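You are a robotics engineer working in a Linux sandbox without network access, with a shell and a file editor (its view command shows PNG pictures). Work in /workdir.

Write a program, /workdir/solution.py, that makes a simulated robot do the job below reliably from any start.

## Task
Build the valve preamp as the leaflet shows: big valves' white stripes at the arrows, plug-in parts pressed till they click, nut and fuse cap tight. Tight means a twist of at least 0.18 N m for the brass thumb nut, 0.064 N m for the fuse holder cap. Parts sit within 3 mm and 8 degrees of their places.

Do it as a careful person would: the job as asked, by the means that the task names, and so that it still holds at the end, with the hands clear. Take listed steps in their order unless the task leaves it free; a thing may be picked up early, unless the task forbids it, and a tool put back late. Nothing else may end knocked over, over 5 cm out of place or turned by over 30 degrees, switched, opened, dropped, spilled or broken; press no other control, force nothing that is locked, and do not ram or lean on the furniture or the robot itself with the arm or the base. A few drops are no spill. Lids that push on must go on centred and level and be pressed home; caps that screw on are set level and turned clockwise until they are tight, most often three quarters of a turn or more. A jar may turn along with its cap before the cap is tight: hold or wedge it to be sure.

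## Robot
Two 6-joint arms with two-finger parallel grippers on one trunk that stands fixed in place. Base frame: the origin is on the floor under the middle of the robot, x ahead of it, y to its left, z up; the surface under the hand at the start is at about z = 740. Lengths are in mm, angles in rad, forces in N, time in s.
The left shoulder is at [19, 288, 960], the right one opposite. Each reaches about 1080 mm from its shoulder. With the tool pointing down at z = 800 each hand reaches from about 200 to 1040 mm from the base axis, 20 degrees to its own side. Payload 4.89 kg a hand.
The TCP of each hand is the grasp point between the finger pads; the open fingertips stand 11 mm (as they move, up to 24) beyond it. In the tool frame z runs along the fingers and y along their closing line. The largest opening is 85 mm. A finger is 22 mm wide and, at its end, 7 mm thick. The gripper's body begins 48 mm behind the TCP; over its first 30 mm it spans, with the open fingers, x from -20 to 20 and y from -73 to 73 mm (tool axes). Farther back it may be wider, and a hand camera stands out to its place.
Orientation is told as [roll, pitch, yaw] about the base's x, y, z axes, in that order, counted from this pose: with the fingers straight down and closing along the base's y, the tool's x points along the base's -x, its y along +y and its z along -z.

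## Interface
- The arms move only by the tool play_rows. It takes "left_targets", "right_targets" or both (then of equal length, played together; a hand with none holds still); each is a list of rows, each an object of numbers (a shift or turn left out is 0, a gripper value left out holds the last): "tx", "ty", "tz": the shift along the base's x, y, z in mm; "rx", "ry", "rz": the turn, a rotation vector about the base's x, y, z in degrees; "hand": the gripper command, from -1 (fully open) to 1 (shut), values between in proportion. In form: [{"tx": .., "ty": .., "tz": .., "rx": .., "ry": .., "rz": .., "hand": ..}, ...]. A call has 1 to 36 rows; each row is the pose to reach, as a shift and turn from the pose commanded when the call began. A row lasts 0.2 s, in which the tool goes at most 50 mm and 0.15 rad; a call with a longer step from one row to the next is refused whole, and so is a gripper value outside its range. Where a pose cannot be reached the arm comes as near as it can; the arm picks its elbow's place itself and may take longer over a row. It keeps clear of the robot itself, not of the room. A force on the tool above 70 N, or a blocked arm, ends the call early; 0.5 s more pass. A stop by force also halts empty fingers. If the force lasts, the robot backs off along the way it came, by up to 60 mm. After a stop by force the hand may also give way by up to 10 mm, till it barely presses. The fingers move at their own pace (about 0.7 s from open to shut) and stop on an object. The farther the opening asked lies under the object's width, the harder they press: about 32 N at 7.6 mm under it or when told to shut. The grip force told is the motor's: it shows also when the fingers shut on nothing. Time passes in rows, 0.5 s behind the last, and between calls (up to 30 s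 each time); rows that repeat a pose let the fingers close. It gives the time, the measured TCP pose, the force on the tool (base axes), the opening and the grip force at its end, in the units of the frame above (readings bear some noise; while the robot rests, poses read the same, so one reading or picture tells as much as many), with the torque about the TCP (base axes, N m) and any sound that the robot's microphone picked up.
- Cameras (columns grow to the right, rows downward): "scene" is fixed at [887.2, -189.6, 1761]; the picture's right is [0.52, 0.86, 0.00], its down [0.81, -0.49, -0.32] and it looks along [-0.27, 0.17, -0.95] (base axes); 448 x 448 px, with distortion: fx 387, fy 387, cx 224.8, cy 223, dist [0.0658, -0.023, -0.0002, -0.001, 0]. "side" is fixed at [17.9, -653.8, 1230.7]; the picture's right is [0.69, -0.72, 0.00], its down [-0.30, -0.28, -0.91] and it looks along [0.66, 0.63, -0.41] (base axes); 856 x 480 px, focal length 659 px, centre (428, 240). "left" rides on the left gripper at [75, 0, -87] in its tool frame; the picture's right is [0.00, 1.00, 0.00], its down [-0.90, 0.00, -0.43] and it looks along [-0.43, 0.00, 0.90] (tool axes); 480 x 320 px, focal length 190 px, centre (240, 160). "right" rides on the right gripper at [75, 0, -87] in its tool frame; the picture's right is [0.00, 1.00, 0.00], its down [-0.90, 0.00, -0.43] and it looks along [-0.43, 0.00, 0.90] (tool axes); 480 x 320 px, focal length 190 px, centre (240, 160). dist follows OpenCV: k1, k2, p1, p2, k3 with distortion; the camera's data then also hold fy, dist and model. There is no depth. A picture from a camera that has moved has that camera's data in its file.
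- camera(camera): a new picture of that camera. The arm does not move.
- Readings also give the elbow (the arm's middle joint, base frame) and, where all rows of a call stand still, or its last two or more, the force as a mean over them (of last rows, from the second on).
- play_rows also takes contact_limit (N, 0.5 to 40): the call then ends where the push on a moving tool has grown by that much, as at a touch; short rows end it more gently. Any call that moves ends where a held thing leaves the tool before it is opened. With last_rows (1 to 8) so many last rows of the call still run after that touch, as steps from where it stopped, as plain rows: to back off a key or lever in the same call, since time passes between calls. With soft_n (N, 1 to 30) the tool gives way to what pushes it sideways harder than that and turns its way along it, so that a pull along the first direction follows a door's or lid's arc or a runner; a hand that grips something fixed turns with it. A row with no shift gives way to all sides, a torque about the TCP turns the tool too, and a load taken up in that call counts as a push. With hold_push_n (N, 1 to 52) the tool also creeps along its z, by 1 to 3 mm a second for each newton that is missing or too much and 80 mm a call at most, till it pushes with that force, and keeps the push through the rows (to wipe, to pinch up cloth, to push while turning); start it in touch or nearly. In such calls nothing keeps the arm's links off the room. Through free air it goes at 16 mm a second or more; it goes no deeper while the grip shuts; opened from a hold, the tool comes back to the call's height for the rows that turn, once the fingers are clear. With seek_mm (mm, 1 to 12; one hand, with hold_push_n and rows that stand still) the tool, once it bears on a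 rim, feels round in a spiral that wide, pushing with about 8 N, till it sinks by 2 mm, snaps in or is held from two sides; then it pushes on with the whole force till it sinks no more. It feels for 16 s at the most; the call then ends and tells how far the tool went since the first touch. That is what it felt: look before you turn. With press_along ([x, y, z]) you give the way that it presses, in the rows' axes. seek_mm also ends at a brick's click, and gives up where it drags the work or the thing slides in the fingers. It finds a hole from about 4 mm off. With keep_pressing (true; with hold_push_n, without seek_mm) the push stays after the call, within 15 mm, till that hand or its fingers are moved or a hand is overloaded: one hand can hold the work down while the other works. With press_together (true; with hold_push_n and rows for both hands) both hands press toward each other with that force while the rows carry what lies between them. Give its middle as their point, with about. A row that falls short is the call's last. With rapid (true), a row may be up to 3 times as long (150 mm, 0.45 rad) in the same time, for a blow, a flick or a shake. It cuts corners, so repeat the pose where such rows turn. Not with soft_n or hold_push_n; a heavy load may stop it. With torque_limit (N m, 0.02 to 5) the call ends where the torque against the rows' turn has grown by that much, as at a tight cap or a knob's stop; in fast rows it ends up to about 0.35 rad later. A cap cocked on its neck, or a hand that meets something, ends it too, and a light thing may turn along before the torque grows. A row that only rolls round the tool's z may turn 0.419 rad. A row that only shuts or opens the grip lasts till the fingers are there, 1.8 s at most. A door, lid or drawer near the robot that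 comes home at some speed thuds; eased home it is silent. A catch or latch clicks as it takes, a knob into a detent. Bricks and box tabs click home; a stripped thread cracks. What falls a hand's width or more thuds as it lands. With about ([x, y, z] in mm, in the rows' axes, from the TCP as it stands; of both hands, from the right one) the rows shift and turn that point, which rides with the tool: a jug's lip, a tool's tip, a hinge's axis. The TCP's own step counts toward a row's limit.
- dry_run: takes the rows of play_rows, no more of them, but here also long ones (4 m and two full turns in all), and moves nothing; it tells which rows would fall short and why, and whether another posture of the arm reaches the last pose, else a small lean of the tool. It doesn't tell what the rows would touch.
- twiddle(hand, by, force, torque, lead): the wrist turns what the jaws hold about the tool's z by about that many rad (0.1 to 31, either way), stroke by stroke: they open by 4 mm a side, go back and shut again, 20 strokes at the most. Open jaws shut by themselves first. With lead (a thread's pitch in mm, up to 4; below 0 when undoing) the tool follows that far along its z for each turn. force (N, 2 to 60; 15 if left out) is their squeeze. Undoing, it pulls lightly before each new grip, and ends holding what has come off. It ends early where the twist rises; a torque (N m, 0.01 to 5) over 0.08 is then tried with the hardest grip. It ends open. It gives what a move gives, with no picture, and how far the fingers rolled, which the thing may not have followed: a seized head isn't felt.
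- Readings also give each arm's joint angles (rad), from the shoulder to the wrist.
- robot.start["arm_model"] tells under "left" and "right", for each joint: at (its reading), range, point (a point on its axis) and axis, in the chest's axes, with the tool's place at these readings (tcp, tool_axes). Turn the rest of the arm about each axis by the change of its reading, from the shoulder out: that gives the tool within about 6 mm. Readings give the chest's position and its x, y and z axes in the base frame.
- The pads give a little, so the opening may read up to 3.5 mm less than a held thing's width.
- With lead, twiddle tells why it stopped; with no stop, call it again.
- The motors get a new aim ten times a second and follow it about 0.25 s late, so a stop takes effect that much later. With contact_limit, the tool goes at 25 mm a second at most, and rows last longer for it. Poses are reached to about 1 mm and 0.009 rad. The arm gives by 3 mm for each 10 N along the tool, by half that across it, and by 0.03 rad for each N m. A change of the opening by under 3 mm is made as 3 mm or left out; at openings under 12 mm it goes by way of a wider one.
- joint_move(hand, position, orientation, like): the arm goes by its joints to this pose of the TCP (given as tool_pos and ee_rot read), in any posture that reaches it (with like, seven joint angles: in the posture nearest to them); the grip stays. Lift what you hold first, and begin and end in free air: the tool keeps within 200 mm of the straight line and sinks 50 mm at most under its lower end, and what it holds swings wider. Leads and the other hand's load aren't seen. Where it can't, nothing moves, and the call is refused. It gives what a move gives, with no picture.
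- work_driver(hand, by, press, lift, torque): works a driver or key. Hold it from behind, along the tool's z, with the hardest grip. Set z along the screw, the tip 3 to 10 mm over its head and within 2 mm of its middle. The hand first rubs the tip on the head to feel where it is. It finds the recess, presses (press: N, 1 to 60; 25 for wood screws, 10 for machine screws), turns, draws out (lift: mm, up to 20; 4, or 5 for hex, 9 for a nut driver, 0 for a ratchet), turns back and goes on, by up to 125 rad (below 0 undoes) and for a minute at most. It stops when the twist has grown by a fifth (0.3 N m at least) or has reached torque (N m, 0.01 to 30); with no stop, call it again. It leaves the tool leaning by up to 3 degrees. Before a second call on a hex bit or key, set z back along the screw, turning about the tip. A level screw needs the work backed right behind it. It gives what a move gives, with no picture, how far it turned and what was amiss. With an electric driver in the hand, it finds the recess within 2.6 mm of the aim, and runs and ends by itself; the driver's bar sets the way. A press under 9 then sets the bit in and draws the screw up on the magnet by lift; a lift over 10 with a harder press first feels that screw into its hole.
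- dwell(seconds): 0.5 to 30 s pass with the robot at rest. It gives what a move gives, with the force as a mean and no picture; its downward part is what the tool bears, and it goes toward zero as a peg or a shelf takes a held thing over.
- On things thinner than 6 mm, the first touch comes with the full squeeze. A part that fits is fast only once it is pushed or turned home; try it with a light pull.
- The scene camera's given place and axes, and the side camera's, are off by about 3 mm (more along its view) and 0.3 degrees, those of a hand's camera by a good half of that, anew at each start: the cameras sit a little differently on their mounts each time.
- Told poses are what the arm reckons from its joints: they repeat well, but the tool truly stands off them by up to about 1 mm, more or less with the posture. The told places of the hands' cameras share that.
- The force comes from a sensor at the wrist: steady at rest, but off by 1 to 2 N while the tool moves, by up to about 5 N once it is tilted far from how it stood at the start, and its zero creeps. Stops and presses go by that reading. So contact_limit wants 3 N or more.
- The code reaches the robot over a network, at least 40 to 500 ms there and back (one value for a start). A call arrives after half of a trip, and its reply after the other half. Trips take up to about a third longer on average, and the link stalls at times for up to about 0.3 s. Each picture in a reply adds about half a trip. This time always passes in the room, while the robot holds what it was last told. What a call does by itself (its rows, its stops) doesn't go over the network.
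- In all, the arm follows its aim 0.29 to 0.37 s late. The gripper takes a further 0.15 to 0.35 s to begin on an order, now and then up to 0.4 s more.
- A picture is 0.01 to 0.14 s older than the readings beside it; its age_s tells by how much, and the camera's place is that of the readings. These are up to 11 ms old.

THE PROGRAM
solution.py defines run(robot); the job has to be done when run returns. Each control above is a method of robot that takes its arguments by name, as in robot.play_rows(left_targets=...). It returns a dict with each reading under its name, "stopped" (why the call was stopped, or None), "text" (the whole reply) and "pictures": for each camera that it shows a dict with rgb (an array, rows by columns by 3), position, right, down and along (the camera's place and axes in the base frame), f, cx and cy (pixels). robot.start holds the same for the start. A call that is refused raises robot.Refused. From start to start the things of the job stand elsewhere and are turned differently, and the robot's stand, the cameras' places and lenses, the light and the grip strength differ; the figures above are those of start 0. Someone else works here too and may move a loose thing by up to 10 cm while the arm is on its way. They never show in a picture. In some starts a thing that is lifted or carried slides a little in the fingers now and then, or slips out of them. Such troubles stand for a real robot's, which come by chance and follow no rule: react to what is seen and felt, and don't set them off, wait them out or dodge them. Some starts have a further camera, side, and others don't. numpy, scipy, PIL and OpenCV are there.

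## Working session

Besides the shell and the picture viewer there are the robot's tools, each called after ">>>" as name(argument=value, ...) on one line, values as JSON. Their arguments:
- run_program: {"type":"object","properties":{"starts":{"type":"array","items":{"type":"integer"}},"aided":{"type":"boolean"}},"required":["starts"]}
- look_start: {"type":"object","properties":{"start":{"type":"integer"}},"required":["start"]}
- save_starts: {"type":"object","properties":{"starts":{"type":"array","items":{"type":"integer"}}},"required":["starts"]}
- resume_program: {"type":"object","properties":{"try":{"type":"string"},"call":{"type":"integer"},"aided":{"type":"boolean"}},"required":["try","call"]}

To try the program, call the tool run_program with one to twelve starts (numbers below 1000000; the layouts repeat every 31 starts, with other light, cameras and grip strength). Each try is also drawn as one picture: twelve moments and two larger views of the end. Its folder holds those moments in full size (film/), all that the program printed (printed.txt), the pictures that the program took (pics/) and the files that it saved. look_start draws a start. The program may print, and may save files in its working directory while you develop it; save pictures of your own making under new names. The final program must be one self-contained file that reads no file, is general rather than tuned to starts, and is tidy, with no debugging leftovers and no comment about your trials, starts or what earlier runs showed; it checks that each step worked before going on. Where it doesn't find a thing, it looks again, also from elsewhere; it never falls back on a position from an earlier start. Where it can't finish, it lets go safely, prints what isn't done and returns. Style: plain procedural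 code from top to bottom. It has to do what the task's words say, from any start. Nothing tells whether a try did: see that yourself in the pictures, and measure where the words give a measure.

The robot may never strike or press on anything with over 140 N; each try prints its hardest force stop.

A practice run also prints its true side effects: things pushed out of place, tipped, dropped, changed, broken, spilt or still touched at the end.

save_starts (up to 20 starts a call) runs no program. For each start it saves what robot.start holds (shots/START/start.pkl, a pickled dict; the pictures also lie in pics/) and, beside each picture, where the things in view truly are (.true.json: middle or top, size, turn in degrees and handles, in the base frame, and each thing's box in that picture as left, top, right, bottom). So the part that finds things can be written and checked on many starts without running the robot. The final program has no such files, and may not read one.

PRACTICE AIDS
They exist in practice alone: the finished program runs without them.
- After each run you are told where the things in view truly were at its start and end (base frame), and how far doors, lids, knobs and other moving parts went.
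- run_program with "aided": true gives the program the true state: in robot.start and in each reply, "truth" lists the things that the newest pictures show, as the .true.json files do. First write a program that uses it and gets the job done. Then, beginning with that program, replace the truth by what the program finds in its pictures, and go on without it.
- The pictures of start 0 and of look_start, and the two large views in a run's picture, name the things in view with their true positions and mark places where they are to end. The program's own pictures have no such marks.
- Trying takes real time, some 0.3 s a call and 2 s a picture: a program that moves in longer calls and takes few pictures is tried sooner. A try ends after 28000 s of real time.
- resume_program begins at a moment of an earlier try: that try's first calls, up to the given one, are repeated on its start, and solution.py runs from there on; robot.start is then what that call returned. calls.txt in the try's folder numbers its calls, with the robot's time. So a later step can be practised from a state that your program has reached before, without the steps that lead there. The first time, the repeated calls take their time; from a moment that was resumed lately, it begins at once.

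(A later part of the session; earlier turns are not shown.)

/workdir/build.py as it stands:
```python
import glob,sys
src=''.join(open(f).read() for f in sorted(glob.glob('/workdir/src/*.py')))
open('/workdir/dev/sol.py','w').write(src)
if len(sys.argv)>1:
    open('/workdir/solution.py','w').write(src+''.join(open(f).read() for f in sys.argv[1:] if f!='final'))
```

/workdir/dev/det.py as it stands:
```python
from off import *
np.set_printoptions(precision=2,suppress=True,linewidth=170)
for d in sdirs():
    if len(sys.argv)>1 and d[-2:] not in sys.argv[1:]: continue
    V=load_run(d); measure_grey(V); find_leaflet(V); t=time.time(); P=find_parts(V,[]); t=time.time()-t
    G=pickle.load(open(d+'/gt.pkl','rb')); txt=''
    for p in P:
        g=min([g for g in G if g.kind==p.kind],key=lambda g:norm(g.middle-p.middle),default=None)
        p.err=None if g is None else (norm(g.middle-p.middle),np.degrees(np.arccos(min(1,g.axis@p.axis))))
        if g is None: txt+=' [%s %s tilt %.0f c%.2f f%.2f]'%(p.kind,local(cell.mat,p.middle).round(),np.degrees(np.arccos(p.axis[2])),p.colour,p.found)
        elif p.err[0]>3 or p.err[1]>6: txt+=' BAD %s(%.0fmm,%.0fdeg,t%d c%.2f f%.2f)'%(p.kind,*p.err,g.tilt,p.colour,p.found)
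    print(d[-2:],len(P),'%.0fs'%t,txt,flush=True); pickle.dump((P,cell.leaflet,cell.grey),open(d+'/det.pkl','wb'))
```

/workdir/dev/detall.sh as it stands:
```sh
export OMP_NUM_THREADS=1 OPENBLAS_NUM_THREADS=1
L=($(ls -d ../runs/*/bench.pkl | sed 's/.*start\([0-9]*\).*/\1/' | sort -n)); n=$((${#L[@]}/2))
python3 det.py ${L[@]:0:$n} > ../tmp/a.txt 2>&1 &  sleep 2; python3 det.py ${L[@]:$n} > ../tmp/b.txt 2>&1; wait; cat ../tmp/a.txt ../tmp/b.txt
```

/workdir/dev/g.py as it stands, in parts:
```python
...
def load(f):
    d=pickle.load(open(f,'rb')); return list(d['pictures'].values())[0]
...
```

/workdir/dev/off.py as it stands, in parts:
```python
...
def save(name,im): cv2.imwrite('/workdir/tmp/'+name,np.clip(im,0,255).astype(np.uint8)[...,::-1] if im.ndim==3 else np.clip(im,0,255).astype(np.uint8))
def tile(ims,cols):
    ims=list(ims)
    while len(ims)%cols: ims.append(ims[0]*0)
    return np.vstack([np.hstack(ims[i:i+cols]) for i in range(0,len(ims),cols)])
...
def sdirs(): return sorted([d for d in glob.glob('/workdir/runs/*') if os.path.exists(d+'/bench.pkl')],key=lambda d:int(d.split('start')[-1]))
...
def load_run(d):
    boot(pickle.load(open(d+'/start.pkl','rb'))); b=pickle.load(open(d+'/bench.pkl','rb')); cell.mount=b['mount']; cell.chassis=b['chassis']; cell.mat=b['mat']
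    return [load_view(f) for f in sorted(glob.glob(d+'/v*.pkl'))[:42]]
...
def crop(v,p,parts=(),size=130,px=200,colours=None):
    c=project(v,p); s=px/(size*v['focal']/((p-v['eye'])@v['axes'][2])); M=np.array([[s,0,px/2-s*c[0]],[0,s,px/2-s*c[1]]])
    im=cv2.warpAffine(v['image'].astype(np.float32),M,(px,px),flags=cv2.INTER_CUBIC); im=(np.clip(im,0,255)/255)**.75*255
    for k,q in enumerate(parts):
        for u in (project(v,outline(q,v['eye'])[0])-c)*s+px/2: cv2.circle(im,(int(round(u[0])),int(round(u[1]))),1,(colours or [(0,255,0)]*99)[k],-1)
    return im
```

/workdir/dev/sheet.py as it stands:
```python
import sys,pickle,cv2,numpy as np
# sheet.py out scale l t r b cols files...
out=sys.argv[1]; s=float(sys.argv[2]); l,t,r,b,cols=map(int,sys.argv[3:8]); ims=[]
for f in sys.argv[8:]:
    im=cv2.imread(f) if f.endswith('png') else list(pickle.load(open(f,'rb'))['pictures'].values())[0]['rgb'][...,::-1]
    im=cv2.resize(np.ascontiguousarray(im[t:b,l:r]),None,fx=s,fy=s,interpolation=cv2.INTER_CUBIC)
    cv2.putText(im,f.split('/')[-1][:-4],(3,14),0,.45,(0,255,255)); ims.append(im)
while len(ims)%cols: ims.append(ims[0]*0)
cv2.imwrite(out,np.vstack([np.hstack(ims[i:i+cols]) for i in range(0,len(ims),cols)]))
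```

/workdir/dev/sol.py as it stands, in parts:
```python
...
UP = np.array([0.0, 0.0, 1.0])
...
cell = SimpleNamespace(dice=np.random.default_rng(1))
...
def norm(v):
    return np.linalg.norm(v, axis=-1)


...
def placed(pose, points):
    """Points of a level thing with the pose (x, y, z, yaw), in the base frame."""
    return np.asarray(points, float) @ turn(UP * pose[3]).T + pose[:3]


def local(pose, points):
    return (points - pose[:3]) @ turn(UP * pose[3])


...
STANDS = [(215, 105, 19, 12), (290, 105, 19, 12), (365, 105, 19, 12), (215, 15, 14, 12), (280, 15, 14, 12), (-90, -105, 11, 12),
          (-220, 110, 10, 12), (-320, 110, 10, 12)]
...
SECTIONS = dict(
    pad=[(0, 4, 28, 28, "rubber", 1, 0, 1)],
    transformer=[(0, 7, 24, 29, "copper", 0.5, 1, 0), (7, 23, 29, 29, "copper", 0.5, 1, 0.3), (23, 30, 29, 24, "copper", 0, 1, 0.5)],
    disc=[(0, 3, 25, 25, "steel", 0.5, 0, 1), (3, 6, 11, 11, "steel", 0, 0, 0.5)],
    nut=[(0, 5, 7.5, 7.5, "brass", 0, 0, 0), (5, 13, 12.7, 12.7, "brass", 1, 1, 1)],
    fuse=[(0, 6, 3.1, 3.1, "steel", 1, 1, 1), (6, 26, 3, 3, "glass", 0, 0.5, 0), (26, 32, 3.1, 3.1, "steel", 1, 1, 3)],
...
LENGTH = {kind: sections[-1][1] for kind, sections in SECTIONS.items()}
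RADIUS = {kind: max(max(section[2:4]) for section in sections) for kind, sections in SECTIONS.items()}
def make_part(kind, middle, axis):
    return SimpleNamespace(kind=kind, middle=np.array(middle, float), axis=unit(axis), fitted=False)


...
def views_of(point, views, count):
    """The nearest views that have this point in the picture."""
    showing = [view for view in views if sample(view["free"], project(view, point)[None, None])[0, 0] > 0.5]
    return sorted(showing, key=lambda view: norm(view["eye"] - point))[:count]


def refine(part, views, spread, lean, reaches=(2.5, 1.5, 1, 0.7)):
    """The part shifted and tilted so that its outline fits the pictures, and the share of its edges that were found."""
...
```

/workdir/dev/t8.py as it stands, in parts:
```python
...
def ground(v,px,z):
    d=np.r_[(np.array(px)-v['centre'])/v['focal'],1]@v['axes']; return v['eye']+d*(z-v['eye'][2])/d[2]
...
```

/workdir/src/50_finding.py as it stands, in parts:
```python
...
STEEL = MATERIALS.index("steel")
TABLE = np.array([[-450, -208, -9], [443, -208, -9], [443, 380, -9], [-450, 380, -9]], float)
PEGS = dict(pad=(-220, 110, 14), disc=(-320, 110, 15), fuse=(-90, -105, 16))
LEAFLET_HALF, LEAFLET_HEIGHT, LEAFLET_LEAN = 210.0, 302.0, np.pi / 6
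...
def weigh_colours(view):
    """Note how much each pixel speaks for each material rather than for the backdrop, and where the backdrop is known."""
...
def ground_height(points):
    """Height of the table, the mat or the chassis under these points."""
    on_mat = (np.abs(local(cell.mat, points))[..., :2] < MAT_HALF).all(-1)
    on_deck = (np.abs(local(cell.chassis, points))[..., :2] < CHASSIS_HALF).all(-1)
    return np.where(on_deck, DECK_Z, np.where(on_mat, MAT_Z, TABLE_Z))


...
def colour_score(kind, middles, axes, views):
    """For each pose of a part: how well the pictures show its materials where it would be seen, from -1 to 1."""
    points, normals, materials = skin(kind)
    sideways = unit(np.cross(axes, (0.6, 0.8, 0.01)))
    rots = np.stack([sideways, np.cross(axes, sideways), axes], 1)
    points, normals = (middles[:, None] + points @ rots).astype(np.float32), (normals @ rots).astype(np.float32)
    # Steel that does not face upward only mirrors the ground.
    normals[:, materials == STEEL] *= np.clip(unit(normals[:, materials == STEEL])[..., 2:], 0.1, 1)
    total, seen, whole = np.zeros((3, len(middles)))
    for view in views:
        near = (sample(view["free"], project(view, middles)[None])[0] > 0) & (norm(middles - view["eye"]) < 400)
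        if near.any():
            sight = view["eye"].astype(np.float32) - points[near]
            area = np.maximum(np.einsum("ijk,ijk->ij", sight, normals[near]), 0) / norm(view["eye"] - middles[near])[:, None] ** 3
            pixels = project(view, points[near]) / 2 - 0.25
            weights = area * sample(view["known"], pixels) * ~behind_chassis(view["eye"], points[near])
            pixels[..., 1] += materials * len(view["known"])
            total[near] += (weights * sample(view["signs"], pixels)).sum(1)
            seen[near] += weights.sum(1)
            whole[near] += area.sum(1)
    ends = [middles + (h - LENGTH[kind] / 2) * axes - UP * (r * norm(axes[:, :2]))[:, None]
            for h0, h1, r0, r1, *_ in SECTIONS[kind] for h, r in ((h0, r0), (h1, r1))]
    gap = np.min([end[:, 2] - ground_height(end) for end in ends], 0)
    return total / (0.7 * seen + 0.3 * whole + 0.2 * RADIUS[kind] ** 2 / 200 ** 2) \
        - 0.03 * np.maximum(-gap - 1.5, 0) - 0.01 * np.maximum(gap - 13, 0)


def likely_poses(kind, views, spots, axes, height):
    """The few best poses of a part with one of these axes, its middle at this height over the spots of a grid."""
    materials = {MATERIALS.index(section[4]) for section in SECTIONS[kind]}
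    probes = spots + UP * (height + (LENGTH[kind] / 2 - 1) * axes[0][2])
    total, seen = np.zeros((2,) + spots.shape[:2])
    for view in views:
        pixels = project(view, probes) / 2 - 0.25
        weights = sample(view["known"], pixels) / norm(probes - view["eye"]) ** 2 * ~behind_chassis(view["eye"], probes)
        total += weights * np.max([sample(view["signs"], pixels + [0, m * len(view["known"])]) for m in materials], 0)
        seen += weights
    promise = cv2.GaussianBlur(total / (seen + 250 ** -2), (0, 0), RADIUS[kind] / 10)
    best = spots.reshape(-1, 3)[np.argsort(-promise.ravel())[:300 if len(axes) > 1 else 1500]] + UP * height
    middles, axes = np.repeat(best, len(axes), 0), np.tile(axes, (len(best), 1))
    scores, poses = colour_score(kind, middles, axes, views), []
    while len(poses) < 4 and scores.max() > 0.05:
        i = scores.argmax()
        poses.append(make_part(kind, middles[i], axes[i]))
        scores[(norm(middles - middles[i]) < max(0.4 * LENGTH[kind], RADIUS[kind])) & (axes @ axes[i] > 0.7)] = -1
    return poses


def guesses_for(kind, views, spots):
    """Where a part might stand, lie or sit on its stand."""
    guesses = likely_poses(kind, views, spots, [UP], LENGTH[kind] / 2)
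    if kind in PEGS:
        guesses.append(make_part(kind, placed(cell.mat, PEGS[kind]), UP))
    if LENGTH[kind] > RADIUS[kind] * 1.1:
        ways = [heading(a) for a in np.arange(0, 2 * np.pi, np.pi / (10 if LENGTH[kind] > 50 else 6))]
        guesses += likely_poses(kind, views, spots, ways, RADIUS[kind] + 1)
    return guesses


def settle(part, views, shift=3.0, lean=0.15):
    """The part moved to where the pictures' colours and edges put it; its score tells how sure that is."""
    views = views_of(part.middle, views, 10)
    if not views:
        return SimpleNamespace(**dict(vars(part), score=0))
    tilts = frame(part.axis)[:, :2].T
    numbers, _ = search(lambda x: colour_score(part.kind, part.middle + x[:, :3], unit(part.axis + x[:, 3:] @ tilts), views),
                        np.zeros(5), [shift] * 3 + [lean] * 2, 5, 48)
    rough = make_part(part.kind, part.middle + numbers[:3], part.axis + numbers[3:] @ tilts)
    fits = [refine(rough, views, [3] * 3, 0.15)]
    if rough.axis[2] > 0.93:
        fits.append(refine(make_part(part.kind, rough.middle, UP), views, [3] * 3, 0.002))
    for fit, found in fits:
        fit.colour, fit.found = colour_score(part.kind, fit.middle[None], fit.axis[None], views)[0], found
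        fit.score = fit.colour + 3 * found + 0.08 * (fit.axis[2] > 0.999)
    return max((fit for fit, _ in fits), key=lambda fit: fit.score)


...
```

View /workdir/tmp/z.png

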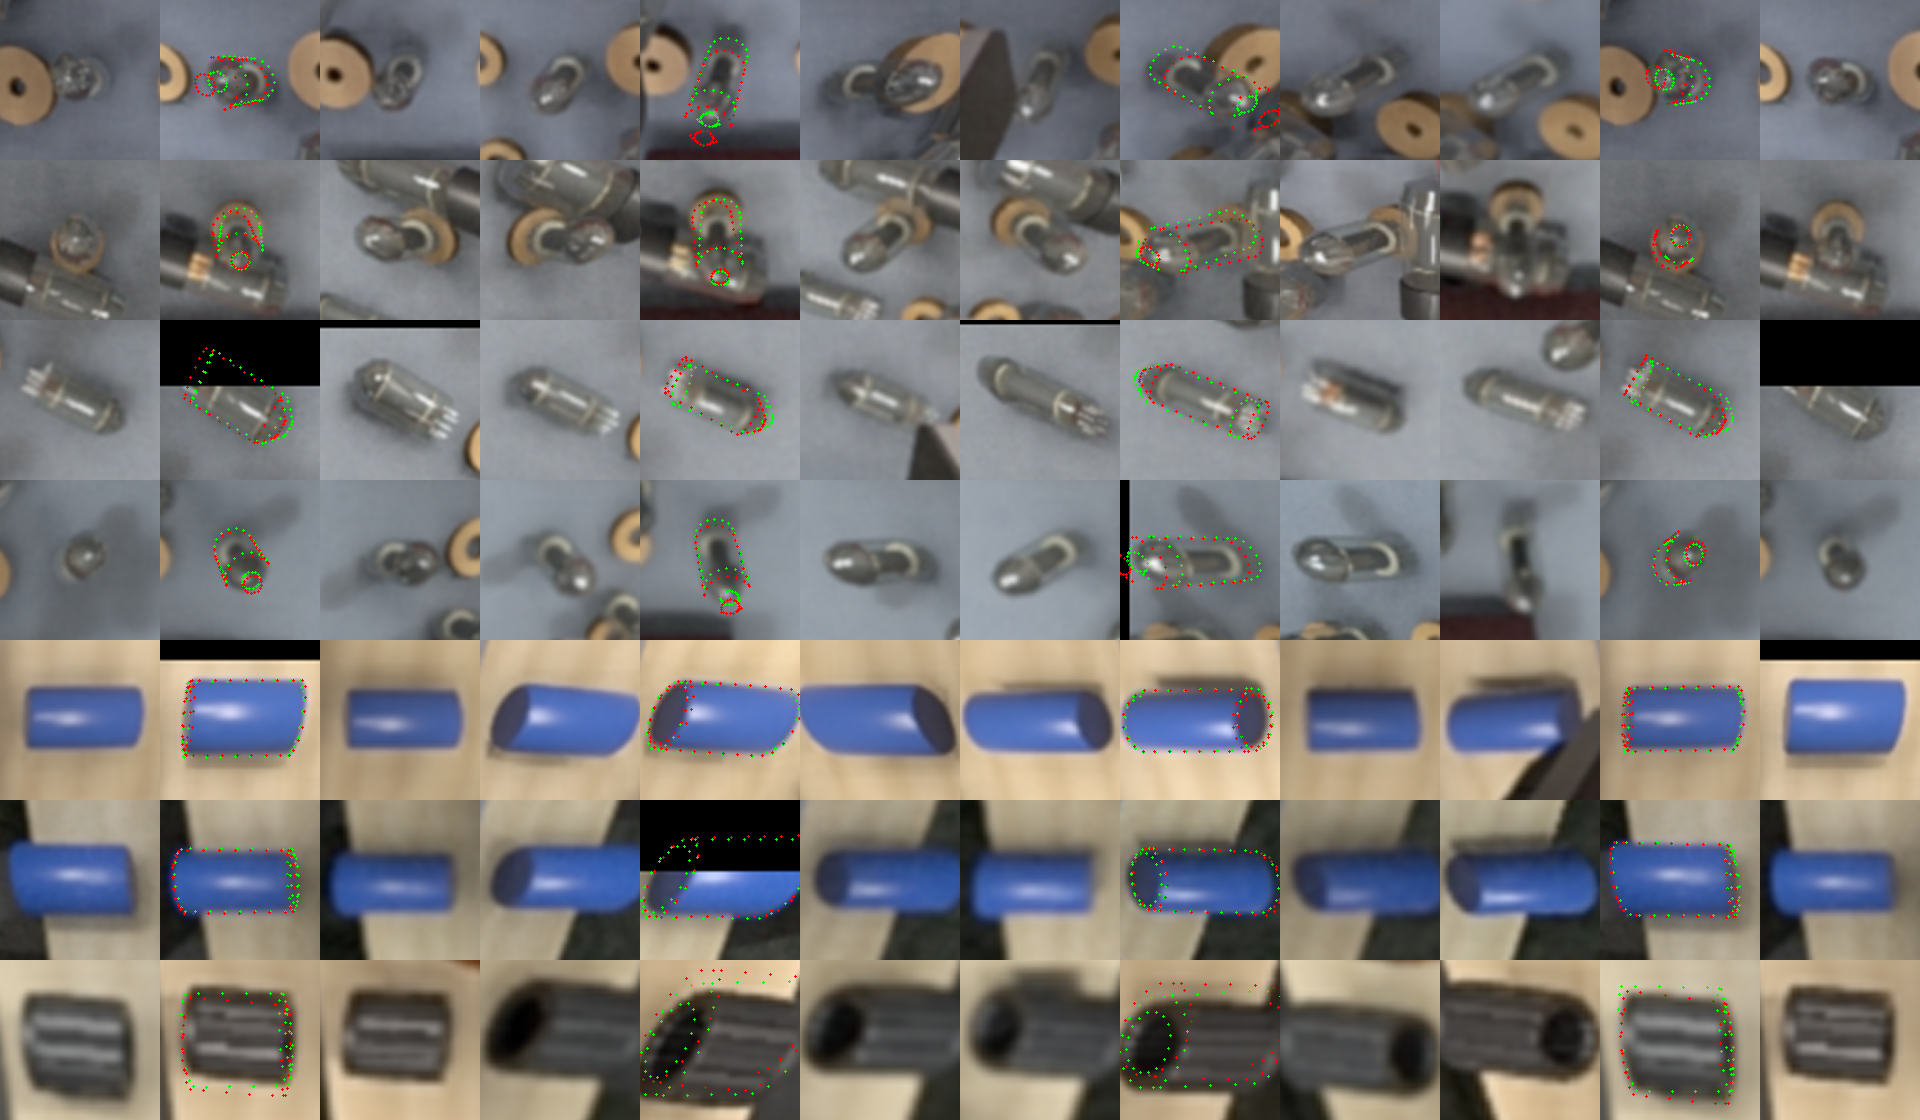

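```bash
cd /workdir; python3 - <<'E'
s=open('src/50_finding.py').read()
a=s.index('    ends = [middles + (h'); b=s.index('def likely_poses')
s=s[:a]+'''    return total / (0.7 * seen + 0.3 * whole + 0.2 * RADIUS[kind] ** 2 / 200 ** 2) - 0.04 * unrest(kind, middles, axes)


def unrest(kind, middles, axes):
    """How far a part in each of these poses would hang in the air or sink into the ground."""
    lowest = np.array([middles + (h - LENGTH[kind] / 2) * axes + r * (axes * axes[:, 2:] - UP) / (norm(axes[:, :2])[:, None] + 0.05)
                       for h0, h1, r0, r1, *_ in SECTIONS[kind] for h, r in ((h0, r0), (h1, r1))])
    gap = (lowest[..., 2] - ground_height(lowest)).min(0)
    stands = np.array(STANDS)
    by_stand = (norm(local(cell.mat, middles)[:, None, :2] - stands[:, :2]) - stands[:, 2]).min(1)
    leeway = np.where(axes[:, 2] > 0.995, np.where(by_stand < 5, 13, 1.5), np.where(by_stand < LENGTH[kind] / 2, 13, 6))
    return np.maximum(-gap - 1.5, 0) + np.maximum(gap - leeway, 0)


'''+s[b:]
s=s.replace('''        fits.append(refine(make_part(part.kind, rough.middle, UP), views, [3] * 3, 0.002))
''','''        level = ground_height(rough.middle) + LENGTH[part.kind] / 2
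        level += 12 * (rough.middle[2] > level + 7 and part.kind != "small")
        fits.append(refine(make_part(part.kind, np.r_[rough.middle[:2], level], UP), views, [3, 3, 0.3], 0.002))
''')
s=s.replace("fit.score = fit.colour + 3 * found + 0.08 * (fit.axis[2] > 0.999)","fit.score = fit.colour + 3 * found + 0.15 * (fit.axis[2] > 0.9999)")
open('src/50_finding.py','w').write(s)
E
cd dev; cat > t11.py <<'E'
from off import *
d=[d for d in sdirs() if d.endswith('start71')][0]
V=load_run(d); P,cell.leaflet,cell.grey=pickle.load(open(d+'/det.pkl','rb')); G=pickle.load(open(d+'/gt.pkl','rb'))
for v in V: weigh_colours(v)
for p in G:
  if p.kind in('rectifier','output'):
    W=views_of(p.middle,V,10); print(p.kind,local(cell.mat,p.middle).round(),p.axis,colour_score(p.kind,p.middle[None],p.axis[None],W),p.found,settle(p,V))
p=[p for p in G if p.kind=='rectifier'][0]; W=views_of(p.middle,V,10)
save('z.png',tile([crop(v,p.middle,[p]*(i%2),150,240) for i,v in enumerate((W*6)[:8])],8))
E
python3 t11.py
```

```text
rectifier [289. 104.  53.] [0. 0. 1.] [0.2744677] 0.42631565792752857 namespace(kind='rectifier', middle=array([ 585.78896886, -351.0362353 ,  801.78050674]), axis=array([4.07964370e-04, 1.01035238e-03, 9.99999406e-01]), fitted=False, colour=np.float64(0.3105875481318783), found=np.float64(0.42184262657106936), score=np.float64(1.7261154278450863))
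output [271. 267.   6.] [ 0.22061775  0.97379883 -0.05516922] [0.18382937] 0.43107019086700704 namespace(kind='output', middle=array([ 749.4735013 , -332.56881106,  755.39646168]), axis=array([ 0.23231835,  0.97159348, -0.04510317]), fitted=False, colour=np.float64(0.16781628507404575), found=np.float64(0.4392237828355147), score=np.float64(1.4854876335805898))
output [355. 165.  14.] [-0.93968376  0.34143089 -0.02047871] [0.41418473] 0.4013741207403343 namespace(kind='output', middle=array([ 645.08501152, -416.63514423,  762.73127003]), axis=array([-0.93769502,  0.3474561 ,  0.0015194 ]), fitted=False, colour=np.float64(0.44412744153334843), found=np.float64(0.3924571737994987), score=np.float64(1.6214989629318446))
```

```bash
cd /workdir; python3 - <<'E'
s=open('src/50_finding.py').read()
s=s.replace('''    probes = spots + UP * (height + (LENGTH[kind] / 2 - 1) * axes[0][2])
''','''    probes = spots + UP * (height + (LENGTH[kind] / 2 * axes[0][2] if materials == {STEEL} else 0))
''')
s=s.replace('''PEGS = dict(pad=(-220, 110, 14), disc=(-320, 110, 15), fuse=(-90, -105, 16))''','''SEATS = dict(pad=[(-220, 110, 14)], disc=[(-320, 110, 15)], fuse=[(-90, -105, 16)], rectifier=[(u, 105, 53) for u in (215, 290, 365)],
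             output=[(u, 105, 46) for u in (215, 290, 365)], small=[(215, 15, 30), (280, 15, 30)])''')
s=s.replace('''    if kind in PEGS:
        guesses.append(make_part(kind, placed(cell.mat, PEGS[kind]), UP))
''','''    guesses += [make_part(kind, placed(cell.mat, seat), UP) for seat in SEATS.get(kind, [])]
''')
s=s.replace('''        level += 12 * (rough.middle[2] > level + 7 and part.kind != "small")
''','''        level += 12 * (rough.middle[2] > level + 7 and "glass" not in SECTIONS[part.kind][0] and part.kind != "fuse")
''')
open('src/50_finding.py','w').write(s)
E
cd dev; bash detall.sh
```

```text
62 16 15s  [knob [ -39. -185.    6.] tilt 85 c0.65 f0.41] BAD small(3mm,3deg,t90 c0.26 f0.29)
63 16 14s  [knob [328.   5.   9.] tilt 0 c0.75 f0.53]
64 16 16s  [knob [ -49. -156.    9.] tilt 0 c0.68 f0.44] BAD small(6mm,175deg,t90 c0.31 f0.29)
65 16 16s  [knob [-67. 159.   9.] tilt 0 c0.71 f0.55]
66 16 14s  BAD capacitor(1mm,177deg,t90 c0.84 f0.59) [knob [ 155. -143.    9.] tilt 0 c0.67 f0.56]
67 16 14s  [knob [ 65. 172.   7.] tilt 32 c0.76 f0.55]
68 16 14s  [knob [ 389. -104.    9.] tilt 0 c0.64 f0.48]
69 16 12s  BAD transformer(2mm,27deg,t0 c0.75 f0.24) BAD rectifier(3mm,0deg,t84 c0.30 f0.39) [knob [ 77. 162.  11.] tilt 0 c0.66 f0.48] BAD cap(2mm,174deg,t88 c0.34 f0.38)
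70 16 19s  BAD capacitor(2mm,178deg,t90 c0.67 f0.52) [knob [ 14. 157.   9.] tilt 0 c0.66 f0.51]
71 16 14s  [knob [ 104. -148.    9.] tilt 0 c0.74 f0.54]
72 16 17s  BAD output(4mm,5deg,t102 c0.40 f0.34) [knob [ 220. -131.    9.] tilt 0 c0.74 f0.61]
75 16 13s  [knob [-120. -174.    5.] tilt 26 c0.79 f0.54]
77 16 14s  [knob [-205. -100.    9.] tilt 0 c0.72 f0.56]
80 16 17s  BAD output(3mm,5deg,t91 c0.37 f0.32) [knob [  91. -173.    7.] tilt 44 c0.54 f0.48]
81 16 14s  [knob [-220.   32.    9.] tilt 0 c0.69 f0.55]
85 16 13s  BAD output(3mm,1deg,t91 c0.47 f0.41) [knob [-135.  152.    9.] tilt 0 c0.66 f0.42]
```

```bash
cd /workdir; cat dev/x5.py dev/x6.py dev/xc.py; sed -n 30,88p dev/xlib.py; ls runs/008_start0 runs/006_start0 | tr '\n' ' '
```

```text
import os
def T(name,i=0):
    t=[t for t in S['r']['truth'] if t['name']==name]; log('TRUTH',name,[(a['centre'],a['yaw'],a['tilt']) for a in t])
H=np.array([540,-20,980.])
def vpose(h): return frame([0,1 if h=='right' else -1,-1],[-1,0,0])
def shows(b,name,dist,back=45):
    a='left' if b=='right' else 'right'; RB=vpose(b); RA=frame(vpose(a)[:,2],RB[:,2])
    go2({b:(H,RB),a:(H+RB[:,2]*dist-RA[:,2]*back,RA)},hold=1)
    snap(b,name+'_own')
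    for k in range(4):
        if k:
            p,R=S['cmd'][b]; s=1 if b=='left' else -1
            send({b:[(p,R@rot(UP,s*(-180 if k==2 else 90)*j/8*(1 if k<3 else -1))) for j in (1,2,3,4,5,6,7,8,8)]})
        snap(a,name+'_%d'%k)
    go(a,[500,380 if a=='left' else -380,1050],R0)
def handover(name,i,direction,w,L,ha,depth):
    a,b='right','left'; t=things(name)[i]; ax=np.array([np.cos(np.radians(direction)),np.sin(np.radians(direction)),0])
    p=np.array(t['centre'])+ax*(ha-L/2)+UP*(tip(w)-9); R=frame(-UP,-ax)
    go(a,p+UP*130,R,hand=w+16); snap(a,name[:4]+'_lying'); go(a,p,R,hold=1); grip(a,0); by(a,[0,0,150])
    RB=vpose(b); RA=frame(vpose(a)[:,2],RB[:,2]); top=H+RB[:,2]*(tip(w)-depth)
    go2({a:(top+RB[:,2]*(L-ha)-RA[:,2]*(tip(w)-9),RA),b:(H-RB[:,2]*70,RB)},hand={b:w+16},hold=1)
    snap(b,name[:4]+'_offer_b'); snap(a,name[:4]+'_offer_a')
    go(b,H,RB,hold=1); go2({a:(None,None),b:(None,None)},hand={b:0},tag='grip'); go2({a:(None,None),b:(None,None)},hand={a:w+16},tag='grip')
    by(a,-RA[:,2]*45); return L-depth+tip(w)
def plug(h,n,d,hh,yaw,name,w):
    above(h,n,d,hh,yaw); by(h,[0,0,-2]); go(h,hold=4,hold_push_n=26,seek_mm=4); height(h,d,n); T(name)
def run(robot):
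    init(robot); s=int(os.getcwd().split('start')[-1])
    if s==0:
        go('right',[500,-380,1050],R0); calibrate('left'); go('left',[500,350,1050],R0)
        d=handover('output valve',1,92,30,90,38,26); shows('left','out',35)
        go('left',site('out2',190),R0); plug('left','out2',d,12,0,'output valve',30)
        for k in range(6):
            go('left',None,rot(UP,-25)@S['cmd']['left'][1],hold=1,hold_push_n=8); height('left',d,'turn'); T('output valve')
        grip('left',44); by('left',[0,0,80]); go('left',[500,350,1050],R0)
        d=handover('rectifier valve',0,8,40,104,45,22); shows('left','rect',45)
    if s==23:
        h='right'; go('left',[500,380,1050],R0); calibrate(h)
        for name,w,depth,n,err in [('rectifier valve',30,26,'rect',0),('output valve',30,26,'out1',12)]:
            d=pick(h,name,w,depth,squeeze=30); shows(h,n,40); go(h,site(n,210),R0)
            plug(h,n,d,12,things('preamp chassis')[0]['yaw']-things(name)[0]['yaw']+err+(360 if things(name)[0]['yaw']>90 else 0),name,w); grip(h,46); by(h,[0,0,100])
        for name,w,depth,n,hh in [('small input valve',21,22,'in1',10),('valve shield',29,18,'in1',58)]:
            d=pick(h,name,w,depth,squeeze=30); shows(h,name[:4],20); go(h,site(n,210),R0)
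            if 'shield' in name:
                above(h,n,d,hh); by(h,[0,0,-48],contact_limit=4); height(h,d,n); go(h,hold=4,hold_push_n=26,seek_mm=3); height(h,d,n); T(name)
            else: plug(h,n,d,hh,0,name,w)
            grip(h,w+8); by(h,[0,0,100])
    if s==3:
        h='right'; go('left',[500,380,1050],R0); calibrate(h)
        d=pick(h,'large gain knob',30,13,yaw=0,squeeze=30); shows(h,'knob',5); go(h,site('knob',150),R0)
        plug(h,'knob',d,16,0,'large gain knob',30); grip(h,44); by(h,[0,0,100]); snap(h,'knob_on')
    if s==31:
        h='left'; go('right',[500,-380,1050],R0); calibrate(h)
        for name,w,depth,seat in [('rubber transformer pad',56,5,0),('ring transformer',57,22,4),('steel clamp disc',50,9,34)]:
            d=pick(h,name,w,depth); above(h,'bolt',d,56)
            by(h,[0,0,-(60-seat)-1],contact_limit=4); height(h,d,name); grip(h,w+14); by(h,[0,0,80]); T(name)
        n='brass thumb nut'; d=pick(h,n,26,11); above(h,'bolt',d,56,yaw=100)
        by(h,[0,0,-24],contact_limit=3); height(h,d,'nut'); T(n)
        for i in range(8):
            p,R=S['cmd'][h]
            r=send({h:[(p,R@rot(UP,22.5*j)) for j in range(1,13)]},hold_push_n=3,torque_limit=.1); height(h,d,'nut'); T(n)
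            if r['stopped']: break
            grip(h,36); T(n); p,R=S['cmd'][h]; send({h:[(p,R@rot(UP,-22.5*j)) for j in range(1,13)]}); grip(h,0)
        r=note(robot.twiddle(hand=h,by=3,force=30,torque=.23,lead=1.),'twiddle',[h]); height(h,d,'nut'); T(n)
def press(h,d,name,forces=(10,16,22,28)):
    for f in forces:
        r=go(h,hold=9,hold_push_n=f); height(h,d,'press%d'%f); T(name)
        if 'snap' in r['text'] or 'click' in r['text']: return True
def strokes(h,d,n,w,lim,push,count,rows=13):
    for i in range(count):
        p,R=S['cmd'][h]
        r=send({h:[(p,R@rot(UP,23*j)) for j in range(1,rows+1)]},hold_push_n=push,torque_limit=lim); height(h,d,'stroke'); T(n)
        if r['stopped']: return
        grip(h,w+10); p,R=S['cmd'][h]; send({h:[(p,R@rot(UP,-23*j)) for j in range(1,rows+1)]}); grip(h,0)
def run(robot):
    init(robot); s=int(os.getcwd().split('start')[-1])
    if s==54:
        h='right'
        for i in range(3): dwell(h,8); T('output valve')
        for z in (1050,1000,950,900): go(h,[583,-195,z],R0); dwell(h,3); T('output valve')
        go(h,[617,-311,900],R0); dwell(h,6); T('output valve')
    if s==23:
        h='right'; go('left',[500,380,1050],R0); calibrate(h); cy=np.degrees(S['ch'][3])
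        name='rectifier valve'; t=things(name)[0]; p=np.array(t['centre']); p[2]=854-26+tip(30)
        go(h,p+[0,0,130],R0,hand=50); T('output valve'); go(h,p,R0,hold=1); T('output valve'); grip(h,0); T('output valve'); by(h,[0,0,150]); T('output valve'); d=p[2]-750
        above(h,'rect',d,14,cy-t['yaw']); by(h,[0,0,-18],contact_limit=4); height(h,d,'touch'); press(h,d,name); grip(h,46); by(h,[0,0,100])
        name='output valve'; d=pick(h,name,30,26,squeeze=30); go(h,site('out1',210),R0); y0=cy-things(name)[0]['yaw']+360
        above(h,'out1',d,14,y0-30); by(h,[0,0,-18],contact_limit=4); height(h,d,'touch')
        for e in (-30,-22,-16,-12,-8,-4,0):
            go(h,None,down(y0+e),hold=1)
            if press(h,d,name,(26,)): break
            by(h,[0,0,2])
        grip(h,46); by(h,[0,0,100]); T(name)
    if s==6:
        h='left'; go('right',[500,-380,1050],R0); calibrate(h)
        for name,w,depth,seat in [('rubber transformer pad',56,5,0),('ring transformer',57,22,4),('steel clamp disc',50,9,34)]:
            d=pick(h,name,w,depth); above(h,'bolt',d,56)
            by(h,[0,0,-(60-seat)-1],contact_limit=4); height(h,d,name); grip(h,w+14); by(h,[0,0,80]); T(name)
        n='brass thumb nut'; d=pick(h,n,26,11); above(h,'bolt',d,56,yaw=130)
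        by(h,[0,0,-24],contact_limit=3); height(h,d,'nut'); T(n)
        strokes(h,d,n,26,.1,3,9)
        for lim in (.08,.08,.1,.15,.2,.3):
            p,R=S['cmd'][h]; send({h:[(p,R@rot(UP,2*j)) for j in range(1,30)]},torque_limit=lim); dwell(h); height(h,d,'tight'); T(n)
        grip(h,40); by(h,[0,0,80])
    if s==9:
        h='left'; go('right',[500,-380,1050],R0); calibrate(h)
        d=pick(h,'cartridge fuse',6,9); above(h,'fuse',d,21); by(h,[0,0,-22],contact_limit=3); height(h,d,'fuse'); grip(h,20); by(h,[0,0,80]); T('cartridge fuse')
        n='fuse holder cap'; d=pick(h,n,23,14); above(h,'fuse',d,34,yaw=130); by(h,[0,0,-26],contact_limit=3); height(h,d,'cap'); T(n)
        strokes(h,d,n,23,.04,3,7)
        for lim in (.03,.03,.04,.05,.07,.1):
            p,R=S['cmd'][h]; send({h:[(p,R@rot(UP,1.5*j)) for j in range(1,30)]},torque_limit=lim); dwell(h); height(h,d,'tight'); T(n)
        grip(h,40); by(h,[0,0,80])
SITES=dict(bolt=(-100,43),rect=(-20,45),out1=(45,45),out2=(108,45),c1=(-68,-35),c2=(-21,-35),in1=(28,-35),in2=(77,-35),fuse=(-120,-40),knob=(124,-40))
def chassis_lines():
    P=[]
    for n,h,r in [('rect',13,16.5),('out1',13,16.5),('out2',13,16.5),('c1',12.3,15.7),('c2',12.3,15.7),('in1',9.4,11.8),('in2',9.4,11.8),('in1',8.4,6.2),('in2',8.4,6.2),('rect',12.3,4.2),('out1',12.3,4.2),('out2',12.3,4.2)]:
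        P.append(circle(np.r_[SITES[n],h],r,int(r*1.5)))
    a,b=149.6,84.6
    return join(P+[line([-a,-b,-1],[a,-b,-1],40),line([-a,b,-1],[a,b,-1],40),line([a,-b,-1],[a,b,-1],24),line([-a,-b,-1],[-a,b,-1],24)])
CX,CT,CW=chassis_lines()
def view(h,name): return make_view(snap(h,name)['pictures'][h])
def calibrate(h):
    t=things('preamp chassis')[0]; c=np.array(t['centre']); V=[]
    for yaw in (-80,80,0):
        go(h,[c[0],c[1],910],down(yaw),hold=1); V.append(view(h,'cal_%s%d'%(h,yaw)))
    def out(x):
        Z=turn([0,0,x[3]]); return [(remount(v,x[4:]),CX@Z.T+x[:3],CT@Z.T,CW) for v in V]
    x,s,_,_=fit(out,np.r_[c[:2],795,np.radians(t['yaw']),np.zeros(6)],[3,3,1,.02,2,2,2,.005,.005,.005])
    log('calib',h,x.round(4),s); S['m'+h]=x[4:]; S['ch']=x[:4]
def relocate(h,name):
    v=remount(view(h,name),S['m'+h])
    def out(x):
        Z=turn([0,0,x[3]]); return [(v,CX@Z.T+x[:3],CT@Z.T,CW)]
    x,s,_,_=fit(out,S['ch'],[2,2,.5,.01],(2.5,1.5,1,.7)); log('chassis',x.round(3),round(s,2)); S['ch']=x
def site(n,hh=0): return S['ch'][:3]+turn([0,0,S['ch'][3]])@np.r_[SITES[n],hh]
def settle(h,p,R):
    go(h,p,R,hold=1)
    for i in range(2):
        e=p-pose(h)[0]
        if np.linalg.norm(e[:2])<.35: break
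        by(h,e)
def pick(h,name,w,depth,i=0,yaw=0,squeeze=10):
    t=things(name)[i]; p=np.array(t['centre']); p[2]=t['foot_top_z'][1]-depth+tip(w)
    go(h,p+[0,0,130],down(yaw),hand=min(85,w+20)); go(h,p,down(yaw),hold=1); grip(h,max(0,w-squeeze)); by(h,[0,0,150])
    return p[2]-t['foot_top_z'][0]
def above(h,n,drop,hh,yaw=0):
    go(h,site(n,hh+drop+30),down(yaw),hold=1); relocate(h,'at_'+n+str(S['n'])); settle(h,site(n,hh+drop+4),down(yaw))
def height(h,drop,tag): log('HEIGHT',tag,round(pose(h)[0][2]-drop-S['ch'][2],1))
    return p,R@np.array(m['tool_axes']).T,np.array([np.r_[np.cross(a,p-o)/300,a] for a,o in cols]).T
def joints(h): return np.delete(S['r'][h+'_joint angles'],2)
def ik(h,p,R,q):
    q=q.copy()
    for _ in range(60):
        p1,R1,J=fk(h,q); e=np.r_[(p-p1)/300,Rot.from_matrix(R@R1.T).as_rotvec()]
        if np.linalg.norm(e)<1e-5: break
        d=J.T@np.linalg.solve(J@J.T+1e-3*np.eye(6),e); q+=d/max(1,np.abs(d).max()/.4)
    q[5]=(q[5]+np.pi)%(2*np.pi)-np.pi
    return q
def home(h,p,R):
    s=1 if h=='right' else -1
    q=np.array([s*np.arctan2(p[1]+420*s,p[0]-60)-.25,.3,1.5,1.8,1.57,0.])
    R1=fk(h,q)[1]; M=R1.T@R; a=np.arctan2(M[1,0]-M[0,1],M[0,0]+M[1,1]); q[5]=a*s
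    return ik(h,np.array(p,float),R,q)
def sync(h): S['cmd'][h]=pose(h)
def send(paths,hand=None,tag='',**kw):
    A={}
    for h,P in paths.items():
        p0,Ra=S['cmd'][h]; rows=[]
        for p,R in P:
            t=p-p0; w=np.degrees(Rot.from_matrix(R@Ra.T).as_rotvec())
            row=dict(tx=t[0],ty=t[1],tz=t[2],rx=w[0],ry=w[1],rz=w[2])
            g=hand.get(h) if isinstance(hand,dict) else hand
            if g is not None: row['hand']=np.clip(1-g/42.5,-1,1)
            rows.append({k:float(v) for k,v in row.items()})
        A[h+'_targets']=rows
    r=note(S['robot'].play_rows(**A,**kw),tag+' '+str(kw or ''),paths)
    for h,P in paths.items():
        S['cmd'][h]=P[-1]
        if r['stopped'] or 'hold_push_n' in kw or 'soft_n' in kw: sync('left'); sync('right')
    return r
def go2(T,hand=None,step=45,hold=0,tag='go',**kw):
    n=1; D={}
    for h,(p,R) in T.items():
        if p is not None and R is not None and not kw: sync(h)
        p0,Ra=S['cmd'][h]; p=p0 if p is None else np.array(p,float); R=Ra if R is None else R
        if Rot.from_matrix(R@Ra.T).magnitude()<.2:
            rv=Rot.from_matrix(R@Ra.T).as_rotvec(); f=lambda a,rv=rv,Ra=Ra:Rot.from_rotvec(rv*a).as_matrix()@Ra
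        else:
            q0=ik(h,p0,Ra,joints(h)); q1=home(h,p,R); f=lambda a,h=h,q0=q0,q1=q1,R=R:R if a>=1 else fk(h,q0+(q1-q0)*a)[1]
        Rs=[f(a) for a in np.linspace(0,1,11)]; ang=10*max(Rot.from_matrix(b@a.T).magnitude() for a,b in zip(Rs,Rs[1:]))
        n=int(max(n,np.ceil(np.linalg.norm(p-p0)/step),np.ceil(ang/.14))); D[h]=(p0,p,f)
    P={h:[(p0+(p-p0)*min(1,i/n),f(min(1,i/n))) for i in range(1,n+1+hold)] for h,(p0,p,f) in D.items()}
    for k in range(0,n+hold,36):
        r=send({h:v[k:k+36] for h,v in P.items()},hand,tag,**kw)
        if r['stopped']: break
    return r
def go(h,p=None,R=None,**kw): return go2({h:(p,R)},**kw)
def by(h,d,**kw): return go(h,S['cmd'][h][0]+np.array(d,float),None,**kw)
def grip(h,w): return go(h,hand=w,tag='grip%g'%w)
def dwell(h,s=.5): return note(S['robot'].dwell(seconds=s),'dwell',[h])
def snap(c,name):
    r=note(S['robot'].camera(camera=c),'cam '+name); r['read']={k:v for k,v in S['r'].items() if k!='pictures'}
    pickle.dump(r,open(name+'.pkl','wb')); return r
def things(name): return [t for t in S['robot'].start['truth'] if t['name']==name]
def tip(w): return 11+np.sqrt(57.5**2-(w/2-5.7)**2)-44
def frame(z,x):
    z=np.array(z,float)/np.linalg.norm(z); x=np.array(x,float); x-=z*(x@z); x/=np.linalg.norm(x); return np.c_[x,np.cross(z,x),z]
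runs/006_start0: bras_a.pkl bras_b.pkl bras_c.pkl bras_d.pkl calls.txt cart_a.pkl cart_b.pkl cart_c.pkl cart_d.pkl film film.png filt_a.pkl filt_b.pkl filt_c.pkl filt_d.pkl fuse_a.pkl fuse_b.pkl fuse_c.pkl fuse_d.pkl k0.pkl k1.pkl k2.pkl k3.pkl k4.pkl k5.pkl k6.pkl k7.pkl k8.pkl log.txt pics printed.txt ring_a.pkl ring_b.pkl ring_c.pkl ring_d.pkl rubb_a.pkl rubb_b.pkl rubb_c.pkl rubb_d.pkl solution.py stee_a.pkl stee_b.pkl stee_c.pkl stee_d.pkl  runs/008_start0: at_out232.pkl cal_left-80.pkl cal_left0.pkl cal_left80.pkl calls.txt film film.png log.txt out_0.pkl out_1.pkl out_2.pkl out_3.pkl out_own.pkl outp_lying.pkl outp_offer_a.pkl outp_offer_b.pkl pics printed.txt rect_0.pkl rect_1.pkl rect_2.pkl rect_3.pkl rect_lying.pkl rect_offer_a.pkl rect_offer_b.pkl rect_own.pkl solution.py 
```

```bash
cd /workdir; A=runs/008_start0; B=runs/008_start23; C=runs/006_start0; python3 dev/sheet.py tmp/z.png 1 0 0 480 320 4 $A/out_own.pkl $A/out_0.pkl $A/out_1.pkl $A/out_2.pkl $A/rect_offer_b.pkl $A/rect_own.pkl $A/rect_1.pkl $A/rect_3.pkl $B/smal_own.pkl $B/smal_1.pkl $B/valv_own.pkl $B/valv_1.pkl $C/bras_b.pkl $C/cart_b.pkl $C/stee_b.pkl $C/fuse_b.pkl
```

```text
(no output)
```

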